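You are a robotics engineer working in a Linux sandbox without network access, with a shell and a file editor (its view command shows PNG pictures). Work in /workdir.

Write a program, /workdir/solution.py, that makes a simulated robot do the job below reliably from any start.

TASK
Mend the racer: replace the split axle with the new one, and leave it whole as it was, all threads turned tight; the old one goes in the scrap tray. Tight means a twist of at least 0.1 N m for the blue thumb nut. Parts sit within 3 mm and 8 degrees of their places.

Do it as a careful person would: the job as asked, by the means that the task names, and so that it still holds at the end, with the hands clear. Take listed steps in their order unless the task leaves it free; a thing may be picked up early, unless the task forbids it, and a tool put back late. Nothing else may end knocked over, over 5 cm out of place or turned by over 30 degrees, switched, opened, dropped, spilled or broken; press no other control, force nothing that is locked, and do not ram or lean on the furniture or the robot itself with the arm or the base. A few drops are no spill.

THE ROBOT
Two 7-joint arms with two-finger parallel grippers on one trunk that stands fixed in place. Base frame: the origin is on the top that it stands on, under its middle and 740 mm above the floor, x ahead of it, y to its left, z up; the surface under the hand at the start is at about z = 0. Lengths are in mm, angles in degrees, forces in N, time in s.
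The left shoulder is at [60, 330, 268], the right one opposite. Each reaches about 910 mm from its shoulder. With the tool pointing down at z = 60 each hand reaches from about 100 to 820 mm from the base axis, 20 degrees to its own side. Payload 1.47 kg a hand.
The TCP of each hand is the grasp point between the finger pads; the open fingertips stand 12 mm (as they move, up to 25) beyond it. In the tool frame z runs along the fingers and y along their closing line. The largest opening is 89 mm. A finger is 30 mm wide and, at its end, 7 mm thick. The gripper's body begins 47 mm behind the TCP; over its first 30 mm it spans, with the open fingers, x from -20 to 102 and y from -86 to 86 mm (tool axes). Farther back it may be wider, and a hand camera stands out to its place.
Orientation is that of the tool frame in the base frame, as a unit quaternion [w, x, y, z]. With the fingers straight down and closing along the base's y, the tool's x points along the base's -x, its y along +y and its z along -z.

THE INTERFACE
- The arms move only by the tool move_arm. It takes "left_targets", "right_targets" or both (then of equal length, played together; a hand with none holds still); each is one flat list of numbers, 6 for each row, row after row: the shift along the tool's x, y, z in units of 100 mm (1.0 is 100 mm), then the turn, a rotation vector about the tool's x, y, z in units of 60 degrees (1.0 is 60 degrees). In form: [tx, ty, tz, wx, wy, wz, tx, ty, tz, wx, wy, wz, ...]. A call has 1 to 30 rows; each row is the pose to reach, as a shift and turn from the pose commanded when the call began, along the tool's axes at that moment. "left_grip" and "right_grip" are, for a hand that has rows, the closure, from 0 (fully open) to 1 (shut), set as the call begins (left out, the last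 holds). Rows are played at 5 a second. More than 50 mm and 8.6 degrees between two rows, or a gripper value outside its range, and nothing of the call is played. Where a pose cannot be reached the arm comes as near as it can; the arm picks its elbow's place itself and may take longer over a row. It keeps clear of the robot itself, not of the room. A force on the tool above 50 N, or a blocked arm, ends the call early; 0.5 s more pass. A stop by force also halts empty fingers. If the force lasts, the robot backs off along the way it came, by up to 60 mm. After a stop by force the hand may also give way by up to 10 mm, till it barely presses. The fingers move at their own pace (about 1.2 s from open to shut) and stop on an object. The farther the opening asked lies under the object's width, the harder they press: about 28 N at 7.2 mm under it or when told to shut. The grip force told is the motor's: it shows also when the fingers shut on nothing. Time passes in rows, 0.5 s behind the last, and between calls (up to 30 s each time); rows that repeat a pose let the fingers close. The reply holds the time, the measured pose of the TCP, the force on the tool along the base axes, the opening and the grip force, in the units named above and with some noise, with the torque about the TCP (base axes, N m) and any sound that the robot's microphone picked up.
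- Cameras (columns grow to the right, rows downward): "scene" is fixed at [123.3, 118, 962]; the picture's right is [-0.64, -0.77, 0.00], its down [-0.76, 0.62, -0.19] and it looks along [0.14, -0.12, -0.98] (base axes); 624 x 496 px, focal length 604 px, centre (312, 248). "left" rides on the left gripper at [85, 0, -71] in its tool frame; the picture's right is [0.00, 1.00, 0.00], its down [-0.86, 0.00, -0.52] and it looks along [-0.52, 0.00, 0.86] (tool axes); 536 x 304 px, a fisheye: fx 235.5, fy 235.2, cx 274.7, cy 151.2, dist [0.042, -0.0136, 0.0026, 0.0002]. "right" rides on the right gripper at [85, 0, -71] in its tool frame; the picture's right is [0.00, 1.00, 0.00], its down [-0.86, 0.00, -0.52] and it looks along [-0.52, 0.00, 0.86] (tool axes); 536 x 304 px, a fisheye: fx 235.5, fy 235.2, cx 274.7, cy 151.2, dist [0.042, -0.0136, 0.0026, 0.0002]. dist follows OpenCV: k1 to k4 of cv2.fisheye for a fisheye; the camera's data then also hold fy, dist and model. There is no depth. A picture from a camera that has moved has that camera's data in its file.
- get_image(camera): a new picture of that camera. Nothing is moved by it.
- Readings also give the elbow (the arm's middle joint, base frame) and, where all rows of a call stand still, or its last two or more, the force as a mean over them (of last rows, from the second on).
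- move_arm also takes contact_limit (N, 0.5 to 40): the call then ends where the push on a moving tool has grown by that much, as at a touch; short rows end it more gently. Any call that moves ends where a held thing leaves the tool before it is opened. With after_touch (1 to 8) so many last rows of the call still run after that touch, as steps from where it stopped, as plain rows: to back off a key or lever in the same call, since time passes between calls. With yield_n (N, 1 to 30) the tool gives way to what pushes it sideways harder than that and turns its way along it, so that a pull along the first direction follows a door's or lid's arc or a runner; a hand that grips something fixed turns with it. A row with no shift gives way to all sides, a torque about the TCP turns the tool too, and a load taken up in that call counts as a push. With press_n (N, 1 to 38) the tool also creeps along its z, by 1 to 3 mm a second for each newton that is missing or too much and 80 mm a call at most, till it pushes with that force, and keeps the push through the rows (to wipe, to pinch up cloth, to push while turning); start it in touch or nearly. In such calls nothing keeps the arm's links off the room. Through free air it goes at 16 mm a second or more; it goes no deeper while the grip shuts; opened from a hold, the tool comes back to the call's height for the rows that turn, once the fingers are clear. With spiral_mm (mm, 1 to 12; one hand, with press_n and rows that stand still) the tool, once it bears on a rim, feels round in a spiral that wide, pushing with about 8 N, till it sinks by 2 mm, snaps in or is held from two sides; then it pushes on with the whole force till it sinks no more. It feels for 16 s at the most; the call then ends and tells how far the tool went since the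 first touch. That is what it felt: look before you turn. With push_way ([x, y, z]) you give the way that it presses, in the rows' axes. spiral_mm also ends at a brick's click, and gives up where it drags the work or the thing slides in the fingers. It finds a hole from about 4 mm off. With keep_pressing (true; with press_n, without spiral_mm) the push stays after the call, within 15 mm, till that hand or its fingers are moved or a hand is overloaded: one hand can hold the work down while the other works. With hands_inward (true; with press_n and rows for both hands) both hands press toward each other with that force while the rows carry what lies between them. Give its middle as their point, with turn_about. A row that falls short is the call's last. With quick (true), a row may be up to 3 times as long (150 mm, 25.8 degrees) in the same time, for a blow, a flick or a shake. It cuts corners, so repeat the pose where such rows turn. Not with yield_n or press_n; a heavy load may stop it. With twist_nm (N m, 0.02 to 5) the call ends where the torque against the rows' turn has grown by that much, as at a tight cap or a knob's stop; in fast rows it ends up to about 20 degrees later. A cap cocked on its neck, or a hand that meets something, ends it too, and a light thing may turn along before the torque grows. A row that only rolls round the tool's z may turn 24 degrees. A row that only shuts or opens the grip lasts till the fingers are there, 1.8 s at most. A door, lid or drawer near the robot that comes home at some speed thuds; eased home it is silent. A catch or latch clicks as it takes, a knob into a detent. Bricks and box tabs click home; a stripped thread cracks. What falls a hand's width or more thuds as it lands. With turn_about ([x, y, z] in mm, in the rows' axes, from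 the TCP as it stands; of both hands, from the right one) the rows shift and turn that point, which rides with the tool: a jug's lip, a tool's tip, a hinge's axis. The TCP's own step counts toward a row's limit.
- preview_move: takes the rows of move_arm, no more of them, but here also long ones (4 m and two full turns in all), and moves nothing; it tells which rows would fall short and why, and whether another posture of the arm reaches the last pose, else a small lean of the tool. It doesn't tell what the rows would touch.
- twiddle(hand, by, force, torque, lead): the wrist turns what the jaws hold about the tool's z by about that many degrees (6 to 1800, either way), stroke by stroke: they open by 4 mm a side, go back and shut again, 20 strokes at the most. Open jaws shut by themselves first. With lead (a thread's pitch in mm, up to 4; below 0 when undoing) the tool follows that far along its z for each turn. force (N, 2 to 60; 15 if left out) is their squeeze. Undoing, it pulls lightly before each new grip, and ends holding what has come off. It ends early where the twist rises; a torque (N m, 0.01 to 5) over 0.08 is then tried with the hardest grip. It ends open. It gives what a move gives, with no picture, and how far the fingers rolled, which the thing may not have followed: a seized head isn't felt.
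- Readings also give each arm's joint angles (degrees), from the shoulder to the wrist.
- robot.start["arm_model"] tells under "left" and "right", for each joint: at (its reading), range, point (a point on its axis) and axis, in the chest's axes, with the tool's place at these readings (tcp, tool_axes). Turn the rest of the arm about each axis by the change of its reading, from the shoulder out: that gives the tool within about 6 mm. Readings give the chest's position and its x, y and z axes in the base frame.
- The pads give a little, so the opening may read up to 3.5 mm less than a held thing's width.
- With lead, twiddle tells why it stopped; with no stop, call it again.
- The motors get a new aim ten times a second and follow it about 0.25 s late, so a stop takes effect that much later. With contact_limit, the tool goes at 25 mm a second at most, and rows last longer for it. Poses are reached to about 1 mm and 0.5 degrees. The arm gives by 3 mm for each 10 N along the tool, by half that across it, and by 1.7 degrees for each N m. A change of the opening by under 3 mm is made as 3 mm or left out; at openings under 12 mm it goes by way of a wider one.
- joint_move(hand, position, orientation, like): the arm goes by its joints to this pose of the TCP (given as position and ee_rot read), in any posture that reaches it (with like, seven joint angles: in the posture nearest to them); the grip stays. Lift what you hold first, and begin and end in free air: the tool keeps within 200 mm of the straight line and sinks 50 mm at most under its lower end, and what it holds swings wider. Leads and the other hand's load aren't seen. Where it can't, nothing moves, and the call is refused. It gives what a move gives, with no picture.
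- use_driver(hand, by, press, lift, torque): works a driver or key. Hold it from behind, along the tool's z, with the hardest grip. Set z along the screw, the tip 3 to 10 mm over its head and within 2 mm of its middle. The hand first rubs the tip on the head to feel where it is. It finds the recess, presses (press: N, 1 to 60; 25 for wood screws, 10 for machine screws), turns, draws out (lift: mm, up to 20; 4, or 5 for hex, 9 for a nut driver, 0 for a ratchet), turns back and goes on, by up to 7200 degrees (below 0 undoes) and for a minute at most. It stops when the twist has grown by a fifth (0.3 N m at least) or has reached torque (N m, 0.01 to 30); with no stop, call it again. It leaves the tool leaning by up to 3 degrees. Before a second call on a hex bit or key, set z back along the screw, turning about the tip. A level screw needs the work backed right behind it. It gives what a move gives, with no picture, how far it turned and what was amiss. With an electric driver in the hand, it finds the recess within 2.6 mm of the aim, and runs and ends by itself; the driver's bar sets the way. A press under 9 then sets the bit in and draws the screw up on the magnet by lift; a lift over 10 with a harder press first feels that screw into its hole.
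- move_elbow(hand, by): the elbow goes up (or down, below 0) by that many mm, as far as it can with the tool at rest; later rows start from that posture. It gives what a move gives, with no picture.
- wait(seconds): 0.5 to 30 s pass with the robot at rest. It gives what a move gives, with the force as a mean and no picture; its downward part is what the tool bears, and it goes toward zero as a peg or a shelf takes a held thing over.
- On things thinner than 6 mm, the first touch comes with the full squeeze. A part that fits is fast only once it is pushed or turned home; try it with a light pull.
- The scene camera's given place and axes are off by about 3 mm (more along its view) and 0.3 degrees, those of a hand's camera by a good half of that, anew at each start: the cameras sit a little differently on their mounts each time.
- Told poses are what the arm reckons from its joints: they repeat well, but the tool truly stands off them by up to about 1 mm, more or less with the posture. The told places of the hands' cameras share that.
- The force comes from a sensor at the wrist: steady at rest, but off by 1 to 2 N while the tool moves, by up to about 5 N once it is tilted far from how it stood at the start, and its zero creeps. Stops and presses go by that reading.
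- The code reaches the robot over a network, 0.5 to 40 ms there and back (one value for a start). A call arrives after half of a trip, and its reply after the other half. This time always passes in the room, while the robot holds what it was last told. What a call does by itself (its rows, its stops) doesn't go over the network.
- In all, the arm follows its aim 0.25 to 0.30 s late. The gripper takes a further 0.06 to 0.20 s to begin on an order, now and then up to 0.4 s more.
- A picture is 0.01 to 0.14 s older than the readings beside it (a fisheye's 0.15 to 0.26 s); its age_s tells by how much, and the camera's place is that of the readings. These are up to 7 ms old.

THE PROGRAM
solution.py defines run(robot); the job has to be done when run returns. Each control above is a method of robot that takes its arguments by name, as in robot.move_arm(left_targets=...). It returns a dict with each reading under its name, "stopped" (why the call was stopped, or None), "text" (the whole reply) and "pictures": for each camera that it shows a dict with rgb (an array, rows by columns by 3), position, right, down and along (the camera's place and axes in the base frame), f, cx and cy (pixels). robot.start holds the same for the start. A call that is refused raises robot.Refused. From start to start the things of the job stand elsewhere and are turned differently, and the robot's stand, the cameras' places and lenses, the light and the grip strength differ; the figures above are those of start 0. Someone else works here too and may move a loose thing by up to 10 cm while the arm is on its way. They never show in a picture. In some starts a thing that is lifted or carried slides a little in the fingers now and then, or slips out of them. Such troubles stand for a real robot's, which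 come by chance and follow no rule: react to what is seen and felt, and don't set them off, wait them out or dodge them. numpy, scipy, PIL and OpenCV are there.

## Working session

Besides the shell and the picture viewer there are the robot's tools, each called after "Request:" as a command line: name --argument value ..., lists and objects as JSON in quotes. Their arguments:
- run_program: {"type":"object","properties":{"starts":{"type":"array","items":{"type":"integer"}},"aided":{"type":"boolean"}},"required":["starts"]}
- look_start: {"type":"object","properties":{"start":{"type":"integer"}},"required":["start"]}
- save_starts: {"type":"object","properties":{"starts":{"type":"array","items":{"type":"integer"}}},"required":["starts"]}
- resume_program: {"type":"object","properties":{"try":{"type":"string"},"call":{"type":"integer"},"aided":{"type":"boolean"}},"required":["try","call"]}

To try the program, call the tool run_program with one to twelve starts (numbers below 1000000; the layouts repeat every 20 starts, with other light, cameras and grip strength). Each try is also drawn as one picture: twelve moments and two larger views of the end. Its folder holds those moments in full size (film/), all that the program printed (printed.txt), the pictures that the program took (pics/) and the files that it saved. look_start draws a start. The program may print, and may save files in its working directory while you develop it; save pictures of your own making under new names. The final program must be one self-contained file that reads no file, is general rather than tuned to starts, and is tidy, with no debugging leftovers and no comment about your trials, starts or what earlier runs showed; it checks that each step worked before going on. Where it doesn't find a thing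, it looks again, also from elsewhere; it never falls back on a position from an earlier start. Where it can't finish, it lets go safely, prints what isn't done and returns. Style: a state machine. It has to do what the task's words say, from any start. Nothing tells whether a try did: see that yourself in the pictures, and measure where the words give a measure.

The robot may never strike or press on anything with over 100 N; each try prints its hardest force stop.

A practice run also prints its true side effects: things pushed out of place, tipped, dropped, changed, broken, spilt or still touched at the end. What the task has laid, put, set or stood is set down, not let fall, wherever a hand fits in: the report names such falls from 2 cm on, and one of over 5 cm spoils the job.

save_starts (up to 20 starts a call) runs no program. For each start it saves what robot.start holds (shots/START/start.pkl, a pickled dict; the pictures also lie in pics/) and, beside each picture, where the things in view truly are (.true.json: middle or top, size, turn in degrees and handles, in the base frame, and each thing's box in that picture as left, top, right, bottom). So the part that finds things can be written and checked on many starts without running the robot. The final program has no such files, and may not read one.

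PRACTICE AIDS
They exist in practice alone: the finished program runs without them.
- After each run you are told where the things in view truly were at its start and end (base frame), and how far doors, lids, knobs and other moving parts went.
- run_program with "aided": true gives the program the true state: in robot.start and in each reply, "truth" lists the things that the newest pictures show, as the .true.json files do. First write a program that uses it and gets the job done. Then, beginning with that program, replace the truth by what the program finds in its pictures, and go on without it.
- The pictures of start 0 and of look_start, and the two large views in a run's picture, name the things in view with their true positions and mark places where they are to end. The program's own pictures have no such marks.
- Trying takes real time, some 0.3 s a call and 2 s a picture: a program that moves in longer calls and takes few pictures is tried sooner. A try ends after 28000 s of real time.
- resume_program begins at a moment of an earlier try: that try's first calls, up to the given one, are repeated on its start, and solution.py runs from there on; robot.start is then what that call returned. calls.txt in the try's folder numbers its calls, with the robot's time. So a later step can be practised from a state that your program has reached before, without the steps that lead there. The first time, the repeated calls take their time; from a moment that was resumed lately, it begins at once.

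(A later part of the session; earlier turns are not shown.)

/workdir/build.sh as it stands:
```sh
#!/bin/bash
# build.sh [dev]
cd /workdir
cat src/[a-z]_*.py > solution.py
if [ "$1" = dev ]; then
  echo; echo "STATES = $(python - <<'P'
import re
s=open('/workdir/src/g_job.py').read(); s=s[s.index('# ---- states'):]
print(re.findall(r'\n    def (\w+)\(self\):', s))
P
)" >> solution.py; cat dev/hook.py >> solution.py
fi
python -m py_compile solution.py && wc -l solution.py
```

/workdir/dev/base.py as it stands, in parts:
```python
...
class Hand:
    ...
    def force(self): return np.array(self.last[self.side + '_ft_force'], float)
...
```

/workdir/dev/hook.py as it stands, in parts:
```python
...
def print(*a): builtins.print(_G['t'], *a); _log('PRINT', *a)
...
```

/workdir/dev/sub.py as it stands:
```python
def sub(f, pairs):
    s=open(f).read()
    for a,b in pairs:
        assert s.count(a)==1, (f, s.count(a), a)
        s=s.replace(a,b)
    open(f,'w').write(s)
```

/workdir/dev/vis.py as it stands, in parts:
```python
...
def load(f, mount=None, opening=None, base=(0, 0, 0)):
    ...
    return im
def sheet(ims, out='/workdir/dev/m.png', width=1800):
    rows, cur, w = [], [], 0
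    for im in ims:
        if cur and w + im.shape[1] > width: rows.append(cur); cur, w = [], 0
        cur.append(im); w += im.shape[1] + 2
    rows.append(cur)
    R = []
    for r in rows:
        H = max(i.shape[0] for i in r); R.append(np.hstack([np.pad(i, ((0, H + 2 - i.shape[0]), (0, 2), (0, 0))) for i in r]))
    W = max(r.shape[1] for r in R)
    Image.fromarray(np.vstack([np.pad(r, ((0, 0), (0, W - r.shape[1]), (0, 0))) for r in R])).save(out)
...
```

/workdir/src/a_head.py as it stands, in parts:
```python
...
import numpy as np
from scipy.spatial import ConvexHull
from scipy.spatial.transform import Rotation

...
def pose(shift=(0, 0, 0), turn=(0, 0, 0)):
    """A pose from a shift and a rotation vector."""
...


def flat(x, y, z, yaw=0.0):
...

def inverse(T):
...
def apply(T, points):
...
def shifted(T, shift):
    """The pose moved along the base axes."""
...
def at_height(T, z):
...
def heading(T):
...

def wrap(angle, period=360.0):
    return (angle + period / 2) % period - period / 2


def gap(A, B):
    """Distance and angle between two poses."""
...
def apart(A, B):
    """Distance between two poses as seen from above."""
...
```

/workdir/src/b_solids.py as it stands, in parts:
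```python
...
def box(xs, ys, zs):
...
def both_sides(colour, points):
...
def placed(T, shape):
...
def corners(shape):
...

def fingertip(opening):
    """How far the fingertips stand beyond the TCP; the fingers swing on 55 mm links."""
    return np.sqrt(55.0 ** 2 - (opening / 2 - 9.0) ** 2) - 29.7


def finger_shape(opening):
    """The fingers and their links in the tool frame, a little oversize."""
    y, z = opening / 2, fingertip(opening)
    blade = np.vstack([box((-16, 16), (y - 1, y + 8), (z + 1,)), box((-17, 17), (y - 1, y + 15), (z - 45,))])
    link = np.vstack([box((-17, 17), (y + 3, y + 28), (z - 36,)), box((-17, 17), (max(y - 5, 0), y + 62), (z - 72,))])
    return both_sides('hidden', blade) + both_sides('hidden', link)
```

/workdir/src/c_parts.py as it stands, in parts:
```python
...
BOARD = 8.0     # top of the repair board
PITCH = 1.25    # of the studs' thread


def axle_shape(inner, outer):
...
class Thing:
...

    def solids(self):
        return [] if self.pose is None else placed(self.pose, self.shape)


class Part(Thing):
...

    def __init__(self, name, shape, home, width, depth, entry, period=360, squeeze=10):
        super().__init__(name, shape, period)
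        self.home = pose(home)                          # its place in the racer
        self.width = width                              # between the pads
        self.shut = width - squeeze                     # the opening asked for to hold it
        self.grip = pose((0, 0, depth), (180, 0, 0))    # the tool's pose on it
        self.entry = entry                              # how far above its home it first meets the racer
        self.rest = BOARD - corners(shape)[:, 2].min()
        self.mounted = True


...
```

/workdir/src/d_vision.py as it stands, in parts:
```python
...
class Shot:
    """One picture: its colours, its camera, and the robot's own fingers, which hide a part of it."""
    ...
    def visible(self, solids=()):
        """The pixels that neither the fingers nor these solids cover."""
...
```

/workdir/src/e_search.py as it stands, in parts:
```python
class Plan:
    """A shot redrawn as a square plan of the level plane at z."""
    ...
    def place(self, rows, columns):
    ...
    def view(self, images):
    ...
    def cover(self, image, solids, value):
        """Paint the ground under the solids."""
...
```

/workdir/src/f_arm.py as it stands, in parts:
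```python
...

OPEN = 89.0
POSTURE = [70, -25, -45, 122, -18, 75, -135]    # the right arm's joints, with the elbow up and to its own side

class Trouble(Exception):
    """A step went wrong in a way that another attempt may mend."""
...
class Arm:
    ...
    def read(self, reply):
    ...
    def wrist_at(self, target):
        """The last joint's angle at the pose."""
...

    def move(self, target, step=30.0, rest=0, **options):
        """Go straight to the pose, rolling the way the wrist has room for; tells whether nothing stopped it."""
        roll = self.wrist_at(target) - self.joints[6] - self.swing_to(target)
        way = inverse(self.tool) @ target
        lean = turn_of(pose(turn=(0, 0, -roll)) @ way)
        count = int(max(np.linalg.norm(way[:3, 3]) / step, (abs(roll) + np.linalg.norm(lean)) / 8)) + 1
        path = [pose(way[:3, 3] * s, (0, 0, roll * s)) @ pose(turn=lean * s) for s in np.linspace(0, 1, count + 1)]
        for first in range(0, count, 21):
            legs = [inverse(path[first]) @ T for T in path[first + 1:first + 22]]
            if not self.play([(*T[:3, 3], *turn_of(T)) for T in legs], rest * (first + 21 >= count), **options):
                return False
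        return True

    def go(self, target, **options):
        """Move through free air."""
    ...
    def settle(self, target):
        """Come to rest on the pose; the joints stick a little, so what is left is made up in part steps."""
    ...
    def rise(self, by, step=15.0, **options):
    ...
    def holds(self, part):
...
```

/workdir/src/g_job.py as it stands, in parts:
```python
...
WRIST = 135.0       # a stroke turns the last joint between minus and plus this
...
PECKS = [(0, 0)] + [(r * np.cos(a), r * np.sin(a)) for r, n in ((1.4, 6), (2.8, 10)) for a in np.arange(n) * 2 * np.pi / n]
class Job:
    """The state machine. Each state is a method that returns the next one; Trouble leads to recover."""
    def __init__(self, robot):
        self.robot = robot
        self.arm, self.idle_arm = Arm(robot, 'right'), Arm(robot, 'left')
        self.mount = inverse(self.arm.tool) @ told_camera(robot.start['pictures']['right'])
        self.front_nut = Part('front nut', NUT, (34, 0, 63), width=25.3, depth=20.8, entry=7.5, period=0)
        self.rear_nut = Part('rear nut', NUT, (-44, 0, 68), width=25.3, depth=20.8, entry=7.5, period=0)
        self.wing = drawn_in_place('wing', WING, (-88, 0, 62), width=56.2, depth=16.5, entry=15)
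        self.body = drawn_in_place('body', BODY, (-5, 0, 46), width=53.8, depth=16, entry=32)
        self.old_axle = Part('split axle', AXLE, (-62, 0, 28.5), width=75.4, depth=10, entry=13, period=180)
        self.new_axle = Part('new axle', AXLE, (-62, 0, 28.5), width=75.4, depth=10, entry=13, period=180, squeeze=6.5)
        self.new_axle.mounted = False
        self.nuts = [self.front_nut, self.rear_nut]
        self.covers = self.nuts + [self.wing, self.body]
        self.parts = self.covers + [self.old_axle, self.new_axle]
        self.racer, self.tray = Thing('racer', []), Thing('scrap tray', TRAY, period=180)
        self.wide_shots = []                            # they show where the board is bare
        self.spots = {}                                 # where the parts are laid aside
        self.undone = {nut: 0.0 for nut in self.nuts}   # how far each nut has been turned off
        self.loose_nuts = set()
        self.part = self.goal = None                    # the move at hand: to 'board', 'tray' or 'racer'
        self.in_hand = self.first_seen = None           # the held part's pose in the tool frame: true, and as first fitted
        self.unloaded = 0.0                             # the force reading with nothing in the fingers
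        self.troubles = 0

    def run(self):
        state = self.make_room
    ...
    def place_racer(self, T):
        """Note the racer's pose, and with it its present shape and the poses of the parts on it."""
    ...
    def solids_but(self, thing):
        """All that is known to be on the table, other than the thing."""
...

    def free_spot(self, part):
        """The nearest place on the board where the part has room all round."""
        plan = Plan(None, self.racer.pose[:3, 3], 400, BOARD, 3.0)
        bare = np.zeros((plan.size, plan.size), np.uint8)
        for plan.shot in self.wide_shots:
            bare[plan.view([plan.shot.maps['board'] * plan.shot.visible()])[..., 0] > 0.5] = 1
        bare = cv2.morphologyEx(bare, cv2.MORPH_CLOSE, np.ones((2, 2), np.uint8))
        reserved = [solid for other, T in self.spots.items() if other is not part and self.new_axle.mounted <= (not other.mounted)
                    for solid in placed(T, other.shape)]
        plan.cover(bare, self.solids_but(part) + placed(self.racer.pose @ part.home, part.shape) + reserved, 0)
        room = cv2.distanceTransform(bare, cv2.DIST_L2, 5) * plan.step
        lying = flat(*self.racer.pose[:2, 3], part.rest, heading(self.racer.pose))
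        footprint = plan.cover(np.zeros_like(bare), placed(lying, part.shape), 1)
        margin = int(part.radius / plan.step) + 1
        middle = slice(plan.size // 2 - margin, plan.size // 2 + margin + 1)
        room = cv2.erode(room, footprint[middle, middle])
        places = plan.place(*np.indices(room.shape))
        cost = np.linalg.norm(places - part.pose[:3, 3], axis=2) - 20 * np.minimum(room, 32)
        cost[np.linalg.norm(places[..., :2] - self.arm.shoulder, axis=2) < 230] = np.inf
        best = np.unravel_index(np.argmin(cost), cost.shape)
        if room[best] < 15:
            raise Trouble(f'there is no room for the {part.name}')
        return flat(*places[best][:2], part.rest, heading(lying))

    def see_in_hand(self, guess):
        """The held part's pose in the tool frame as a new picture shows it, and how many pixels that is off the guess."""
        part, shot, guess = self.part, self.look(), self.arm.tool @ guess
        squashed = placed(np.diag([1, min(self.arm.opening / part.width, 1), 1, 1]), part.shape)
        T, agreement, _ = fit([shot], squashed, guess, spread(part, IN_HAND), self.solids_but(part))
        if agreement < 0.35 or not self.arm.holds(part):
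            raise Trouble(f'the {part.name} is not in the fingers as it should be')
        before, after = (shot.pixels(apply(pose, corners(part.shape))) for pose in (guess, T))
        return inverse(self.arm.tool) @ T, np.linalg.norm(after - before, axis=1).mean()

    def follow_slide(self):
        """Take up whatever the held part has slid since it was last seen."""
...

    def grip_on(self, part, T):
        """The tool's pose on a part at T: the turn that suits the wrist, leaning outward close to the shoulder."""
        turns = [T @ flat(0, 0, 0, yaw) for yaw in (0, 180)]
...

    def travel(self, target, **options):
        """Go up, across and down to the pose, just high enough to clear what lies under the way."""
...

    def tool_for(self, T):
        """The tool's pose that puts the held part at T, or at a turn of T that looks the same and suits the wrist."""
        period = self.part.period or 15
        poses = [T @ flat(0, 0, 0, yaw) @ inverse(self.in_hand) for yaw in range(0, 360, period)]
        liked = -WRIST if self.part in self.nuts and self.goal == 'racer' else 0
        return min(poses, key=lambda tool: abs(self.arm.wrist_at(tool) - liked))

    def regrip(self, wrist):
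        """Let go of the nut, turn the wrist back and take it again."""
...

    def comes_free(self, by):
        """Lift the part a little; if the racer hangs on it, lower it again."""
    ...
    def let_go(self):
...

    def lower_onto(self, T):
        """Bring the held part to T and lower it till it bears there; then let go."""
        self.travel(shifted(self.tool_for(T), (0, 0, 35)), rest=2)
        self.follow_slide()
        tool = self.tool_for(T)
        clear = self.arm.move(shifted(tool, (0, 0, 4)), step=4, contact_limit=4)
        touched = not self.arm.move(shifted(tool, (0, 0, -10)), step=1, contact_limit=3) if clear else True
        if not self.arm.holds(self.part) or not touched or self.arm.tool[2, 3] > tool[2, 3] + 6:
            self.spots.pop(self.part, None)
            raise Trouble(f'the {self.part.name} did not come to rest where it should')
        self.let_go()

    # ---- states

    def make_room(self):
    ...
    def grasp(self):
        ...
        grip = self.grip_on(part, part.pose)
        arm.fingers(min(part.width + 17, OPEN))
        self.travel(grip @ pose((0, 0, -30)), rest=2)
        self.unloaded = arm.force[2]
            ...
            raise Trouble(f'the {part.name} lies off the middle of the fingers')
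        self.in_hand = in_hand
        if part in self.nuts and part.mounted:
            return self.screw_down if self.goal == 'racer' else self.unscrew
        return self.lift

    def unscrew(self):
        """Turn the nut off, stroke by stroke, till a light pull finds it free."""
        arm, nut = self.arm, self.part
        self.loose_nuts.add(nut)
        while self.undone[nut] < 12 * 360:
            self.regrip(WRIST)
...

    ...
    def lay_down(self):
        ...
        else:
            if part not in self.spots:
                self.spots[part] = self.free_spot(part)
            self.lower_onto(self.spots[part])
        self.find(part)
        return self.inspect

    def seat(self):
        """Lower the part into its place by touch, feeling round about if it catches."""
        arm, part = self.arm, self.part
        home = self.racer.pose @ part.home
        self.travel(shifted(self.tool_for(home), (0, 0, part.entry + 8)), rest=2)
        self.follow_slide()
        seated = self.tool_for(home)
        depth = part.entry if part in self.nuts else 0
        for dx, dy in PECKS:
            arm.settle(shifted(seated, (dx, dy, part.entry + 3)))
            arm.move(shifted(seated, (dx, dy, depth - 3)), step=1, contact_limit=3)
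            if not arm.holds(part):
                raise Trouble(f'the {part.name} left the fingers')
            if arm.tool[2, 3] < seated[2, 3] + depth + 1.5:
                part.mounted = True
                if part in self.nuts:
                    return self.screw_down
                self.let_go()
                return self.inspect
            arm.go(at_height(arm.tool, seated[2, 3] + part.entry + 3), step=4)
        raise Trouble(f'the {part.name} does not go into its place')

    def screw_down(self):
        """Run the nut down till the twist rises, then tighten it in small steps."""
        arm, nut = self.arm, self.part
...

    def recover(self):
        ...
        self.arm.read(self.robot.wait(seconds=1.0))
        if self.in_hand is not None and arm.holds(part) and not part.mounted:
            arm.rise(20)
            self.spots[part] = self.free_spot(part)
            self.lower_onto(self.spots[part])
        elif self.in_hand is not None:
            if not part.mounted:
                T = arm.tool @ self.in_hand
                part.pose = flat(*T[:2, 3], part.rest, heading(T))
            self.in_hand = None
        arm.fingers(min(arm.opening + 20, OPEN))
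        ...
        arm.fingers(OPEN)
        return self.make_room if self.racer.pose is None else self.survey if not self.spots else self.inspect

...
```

```bash
cd /workdir
python - <<'E'
import sys; sys.path.insert(0,'/workdir/dev')
from sub import sub
sub('/workdir/src/a_head.py',[("from scipy.spatial import ConvexHull\n","from scipy.optimize import nnls\nfrom scipy.spatial import ConvexHull\n"),
("def wrap(angle","""def tilt(T):
    \"\"\"The angle between the pose's z and straight up.\"\"\"
    return np.degrees(np.arccos(np.clip(T[2, 2], -1, 1)))


def wrap(angle""")])
sub('/workdir/src/b_solids.py',[("def fingertip(",'''def clearance(shape, others, enough=10.0):
    """The least distance between two shapes, as far as it is less than enough."""
    for _, first in shape:
        low, high = first.min(0), first.max(0)
        for _, second in others:
            if np.all(second.min(0) < high + enough) and np.all(second.max(0) > low - enough):
                sums = np.repeat(1e3 * np.eye(2), (len(first), len(second)), axis=1)
                system = np.vstack([np.vstack([first - low, low - second]).T, sums])
                enough = min(enough, nnls(system, np.array([0, 0, 0, 1e3, 1e3]), maxiter=1000)[1])
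    return enough


def fingertip('''),
("""    return both_sides('hidden', blade) + both_sides('hidden', link)
""","""    return both_sides('hidden', blade) + both_sides('hidden', link)


def hand_shape(opening):
    return finger_shape(opening) + [('hidden', box((-20, 102), (-86, 86), (-77, -47)))]
""")])
sub('/workdir/src/c_parts.py',[
("""    def solids(self):
""","""    def lying(self, T):
        \"\"\"The thing flat on the board, under the pose.\"\"\"
        return flat(*T[:2, 3], self.rest, heading(T))

    def solids(self):
"""),
("period=360, squeeze=10):","period=360, squeeze=10, push=3):"),
("        self.grip = pose(","        self.open = min(width + 17, OPEN)               # the opening to come down over it\n        self.push = push                                # the force that it may take to seat it\n        self.grip = pose("),
("PITCH = 1.25    # of the studs' thread\n","PITCH = 1.25    # of the studs' thread\nOPEN = 89.0     # the fingers' largest opening\n")])
sub('/workdir/src/f_arm.py',[("OPEN = 89.0\n",""),
("    def move(self, target,",'''    def cramp(self, target):
        """How much too near the shoulder the pose brings the wrist."""
        return max(0.0, 205 - np.linalg.norm(apply(target, (0, 0, -247)) - (*self.shoulder, 268)))

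    def move(self, target,''')])
g='/workdir/src/g_job.py'
s=open(g).read()
def cut(a,b,new):
    global s
    i=s.index(a); j=s.index(b,i); s=s[:i]+new+s[j:]
cut("    def free_spot(","    def see_in_hand(",'''    def free_spot(self, part):
        """The nearest place on the board with room for the part, and for the hand beside the whole racer."""
        plan = Plan(None, self.racer.pose[:3, 3], 400, BOARD, 3.0)
        bare = np.zeros((plan.size, plan.size), np.uint8)
        for plan.shot in self.wide_shots:
            bare[plan.view([plan.shot.maps['board'] * plan.shot.visible()])[..., 0] > 0.5] = 1
        bare = cv2.morphologyEx(bare, cv2.MORPH_CLOSE, np.ones((2, 2), np.uint8))
        taken = self.solids_but(part)
        taken += [solid for cover in self.covers for solid in placed(self.racer.pose @ cover.home, cover.shape)]
        taken += [solid for other, T in self.spots.items() if other is not part for solid in placed(T, other.shape)]
        room = cv2.distanceTransform(plan.cover(bare, taken, 0), cv2.DIST_L2, 5) * plan.step
        footprint = plan.cover(np.zeros_like(bare), placed(part.lying(self.racer.pose), part.shape), 1)
        margin = int(part.radius / plan.step) + 1
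        middle = slice(plan.size // 2 - margin, plan.size // 2 + margin + 1)
        room = cv2.erode(room, footprint[middle, middle])[::2, ::2]
        places = plan.place(*np.indices(bare.shape))[::2, ::2][room > 15]
        costs = np.linalg.norm(places - part.pose[:3, 3], axis=1) - 20 * np.minimum(room[room > 15], 32)
        for x, y, _ in places[np.argsort(costs)]:
            spot = flat(x, y, part.rest, heading(self.racer.pose))
            far_enough = np.linalg.norm(spot[:2, 3] - self.arm.shoulder) > 230
            if far_enough and clearance(placed(spot @ part.grip, hand_shape(part.open)), taken) > 3:
                return spot
        raise Trouble(f'there is no room for the {part.name}')

''')
cut("    def grip_on(","    def travel(",'''    def easiest(self, tools, part):
        """Of these poses for the tool on a part, the one that is upright, in easy reach and has room for the hand."""
        def strain(tool):
            misses = sum(distance < 10 and angle < 5 for distance, angle in (gap(tool, T) for T in self.failed_grips))
            return 180 - tilt(tool) + 2 * self.arm.cramp(tool) + 0.1 * max(abs(self.arm.wrist_at(tool) + 30), 90) + 15 * misses

        best, least = None, np.inf
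        hand, others = hand_shape(part.open), self.solids_but(part)
        for tool in sorted(tools, key=strain):
            if strain(tool) < least:
                room = clearance(placed(tool, hand), others, 4.0)
                cost = strain(tool) + 5 * (4 - room) + 60 * (room < 0.1)
                if cost < least:
                    best, least = tool, cost
        return best

    def grip_on(self, part, T):
        """The tool's pose on a part that lies at T."""
        if part.mounted:
            return T @ part.grip
        turns = [T @ flat(0, 0, 0, yaw) for yaw in range(0, 360, 30 if part in self.nuts else 180)]
        leans = [pose(turn=(roll, pitch, 0)) for roll in (0, -6, 6) for pitch in (0, -8, 8, -16, 16, -24, 24)]
        tools = [turn @ lean @ part.grip for turn in turns for lean in leans]
        ground = corners(placed(T, part.shape))[:, 2].min() + 1
        fingers = corners(finger_shape(part.shut))
        return self.easiest([shifted(tool, (0, 0, max(0, ground - apply(tool, fingers)[:, 2].min()))) for tool in tools], part)

''')
cut("    def tool_for(","    def regrip(",'''    def tool_for(self, T):
        """The tool's pose that puts the held part at T, or at a turn of T that looks the same."""
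        tools = [T @ flat(0, 0, 0, yaw) @ inverse(self.in_hand) for yaw in range(0, 360, self.part.period or 15)]
        if apart(T, self.racer.pose @ self.part.home) > 10:
            return self.easiest(tools, self.part)
        return min(tools, key=lambda tool: abs(self.arm.wrist_at(tool) + WRIST * (self.part in self.nuts)))

''')
cut("    def lower_onto(","    # ---- states",'''    def lower_onto(self, T):
        """Bring the held part to T and lower it till it bears there; then let go."""
        T = self.tool_for(T) @ self.in_hand
        self.travel(shifted(T @ inverse(self.in_hand), (0, 0, 25)), rest=2)
        self.follow_slide()
        tool = T @ inverse(self.in_hand)
        clear = self.arm.move(shifted(tool, (0, 0, 6)), step=4, contact_limit=4)
        touched = not clear or not self.arm.move(shifted(tool, (0, 0, -10)), step=1, contact_limit=3)
        if not self.arm.holds(self.part) or not touched or self.arm.tool[2, 3] > tool[2, 3] + 8:
            raise Trouble(f'the {self.part.name} did not come to rest where it should')
        self.let_go()
        self.part.pose = at_height(self.part.lying(self.part.pose), T[2, 3])

''')
cut("    def seat(","    def screw_down(",'''    def seat(self):
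        """Lower the part into its place by touch, feeling round about if it catches."""
        arm, part = self.arm, self.part
        home = self.tool_for(self.racer.pose @ part.home) @ self.in_hand
        self.travel(shifted(home @ inverse(self.in_hand), (0, 0, part.entry + 8)), rest=2)
        self.unloaded = arm.force[2]
        self.follow_slide()
        seated = home @ inverse(self.in_hand)
        depth = 6 if part in self.nuts else 0
        for dx, dy in PECKS:
            arm.settle(shifted(seated, (dx, dy, part.entry + 3)))
            arm.move(shifted(seated, (dx, dy, depth - 3)), step=1, contact_limit=part.push)
            if not arm.holds(part):
                raise Trouble(f'the {part.name} left the fingers')
            if arm.tool[2, 3] < seated[2, 3] + depth + 3 or not self.comes_free(4):
                part.mounted = True
                if part in self.nuts:
                    return self.screw_down
                self.let_go()
                return self.inspect
            arm.go(at_height(arm.tool, seated[2, 3] + part.entry + 3), step=4)
        raise Trouble(f'the {part.name} does not go into its place')

''')
open(g,'w').write(s)
sub(g,[("entry=7.5, period=0)\n        self.rear","entry=10, period=0)\n        self.rear"),("entry=7.5, period=0)\n        self.wing","entry=10, period=0)\n        self.wing"),
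("squeeze=6.5)","squeeze=6.5, push=8)"),
("        self.troubles = 0\n\n    def run","        self.failed_grips = []\n        self.troubles = 0\n\n    def run"),
("# where the parts are laid aside","# where the parts are going to be laid aside"),
("""        arm.fingers(min(part.width + 17, OPEN))
""","""        self.failed_grips.append(grip)
        arm.fingers(part.open)
"""),
("        self.in_hand = in_hand\n","        self.in_hand = in_hand\n        self.failed_grips.clear()\n"),
("""            if part not in self.spots:
                self.spots[part] = self.free_spot(part)
            self.lower_onto(self.spots[part])
""","""            self.lower_onto(self.spots.pop(part) if part in self.spots else self.free_spot(part))
"""),
("""        if self.in_hand is not None and arm.holds(part) and not part.mounted:
            arm.rise(20)
            self.spots[part] = self.free_spot(part)
            self.lower_onto(self.spots[part])
""","""        if self.in_hand is not None and arm.holds(part) and not part.mounted:
            arm.rise(20)
            part.pose = arm.tool @ self.in_hand
            self.lower_onto(self.free_spot(part))
"""),
("""                T = arm.tool @ self.in_hand
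                part.pose = flat(*T[:2, 3], part.rest, heading(T))
""","""                part.pose = part.lying(arm.tool @ self.in_hand)
"""),
("self.survey if not self.spots else self.inspect","self.survey if part is None else self.inspect"),
("        arm, nut = self.arm, self.part\n        for _ in range(14):","        arm, nut = self.arm, self.part\n        self.loose_nuts.add(nut)\n        for _ in range(14):"),
])
E
python - <<'E'
# offline test of spots and grips
import sys,pickle,time,types
sys.path.insert(0,'/workdir/dev')
import glob
for f in sorted(glob.glob('/workdir/src/[a-z]_*.py')): exec(compile(open(f).read(),f,'exec'))
def mk(run,call,start):
    class R: pass
    r=R(); r.start=pickle.load(open(f'/workdir/shots/{start}/start.pkl','rb')); j=Job(r)
    d=pickle.load(open(f'/workdir/runs/{run}/job{call}.pkl','rb'))
    for p in j.parts+[j.racer,j.tray]:
        p.pose,m=d['things'][p.name]
        if m is not None: p.mounted=m
    for n in d['wide']:
        s=pickle.load(open(f'/workdir/runs/{run}/s{n:03d}.pkl','rb')); j.wide_shots.append(Shot(s['pic'],s['camera'],s['fingers']))
    j.place_racer(j.racer.pose); return j,d
for st in (0,1,2,4):
    run=f'013_start{st}'; call=min(int(f.split('job')[-1][:-4]) for f in glob.glob(f'/workdir/runs/{run}/job*.pkl'))
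    j,d=mk(run,call,st); t=time.time()
    for p in reversed(j.covers): j.spots[p]=j.free_spot(p)
    print(st,round(time.time()-t,1),[(p.name,(T[:2,3]-j.racer.pose[:2,3]).round().tolist(),(d['spots'][p.name][:2,3]-j.racer.pose[:2,3]).round().tolist()) for p,T in j.spots.items()])
    for p in j.covers: p.pose=j.spots[p]; p.mounted=False
    t=time.time()
    for p in j.covers+[j.new_axle]:
        g=j.grip_on(p,p.pose); print('   ',p.name,np.round(g[:3,3],1),round(180-tilt(g)),round(heading(g)),round(j.arm.wrist_at(g)),round(clearance(placed(g,hand_shape(p.open)),j.solids_but(p)),1))
    print(round(time.time()-t,1))
E
```

```text
0 0.2 [('body', [99.0, -3.0], [93.0, 6.0]), ('wing', [111.0, -177.0], [111.0, -165.0]), ('rear nut', [-33.0, -147.0], [57.0, -126.0]), ('front nut', [-33.0, 153.0], [-33.0, 150.0])]
    front nut [247.  123.2  35.8] 0 90 -10 6.4
    rear nut [ 247.  -176.8   35.8] 0 90 -38 10.0
    wing [ 391.  -206.8   33.5] 0 90 -57 10.0
    body [379.  -32.8  33.8] 0 90 -35 10.0
    new axle [ 324.7 -289.6   35.8] 0 123 -102 10.0
0.1
1 0.2 [('body', [99.0, -3.0], [93.0, 6.0]), ('wing', [111.0, -177.0], [105.0, -165.0]), ('rear nut', [39.0, -147.0], [36.0, -144.0]), ('front nut', [-33.0, 153.0], [-33.0, 153.0])]
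    front nut [197.3  73.2  35.8] 0 90 10 9.5
    rear nut [ 269.3 -226.8   35.8] 0 90 -35 10.0
    wing [ 341.3 -256.8   33.5] 0 90 -46 10.0
    body [329.3 -82.8  33.8] 0 90 -18 10.0
    new axle [ 244.4 -322.3   35.7] 8 42 -10 10.0
0.1
2 0.2 [('body', [99.0, -3.0], [93.0, 0.0]), ('wing', [111.0, -177.0], [108.0, -171.0]), ('rear nut', [-39.0, 153.0], [-33.0, 153.0]), ('front nut', [21.0, -279.0], [144.0, 69.0])]
    front nut [ 250.7 -459.1   35.8] 0 -90 46 10.0
    rear nut [190.7 -27.1  35.8] 0 90 -34 10.0
    wing [ 340.7 -357.1   33.5] 0 90 -106 10.0
    body [ 328.7 -183.1   33.8] 0 90 -72 10.0
    new axle [ 298.9 -419.7   35.8] 0 49 -80 10.0
0.1
4 0.2 [('body', [99.0, -3.0], [93.0, 3.0]), ('wing', [105.0, -177.0], [99.0, -168.0]), ('rear nut', [39.0, -147.0], [33.0, -141.0]), ('front nut', [-27.0, 153.0], [-27.0, 153.0])]
    front nut [203.2  73.   35.8] 0 90 -3 6.1
    rear nut [ 269.2 -227.    35.8] 0 90 -47 6.9
    wing [ 335.2 -257.    33.5] 0 90 -58 10.0
    body [329.2 -83.   33.8] 0 90 -30 10.0
    new axle [ 267.4 -354.1   35.8] 0 -10 20 10.0
0.1
```

```bash
cd /workdir && sed -i 's/fingers = corners(finger_shape(part.shut))/fingers = corners(finger_shape(part.width))/' src/g_job.py && ./build.sh dev && df -h . | tail -1 && du -sh runs/013_start0
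```

```text
1090 solution.py
/dev/vda        252G  2.0G   80G   3% /
49M	runs/013_start0
```

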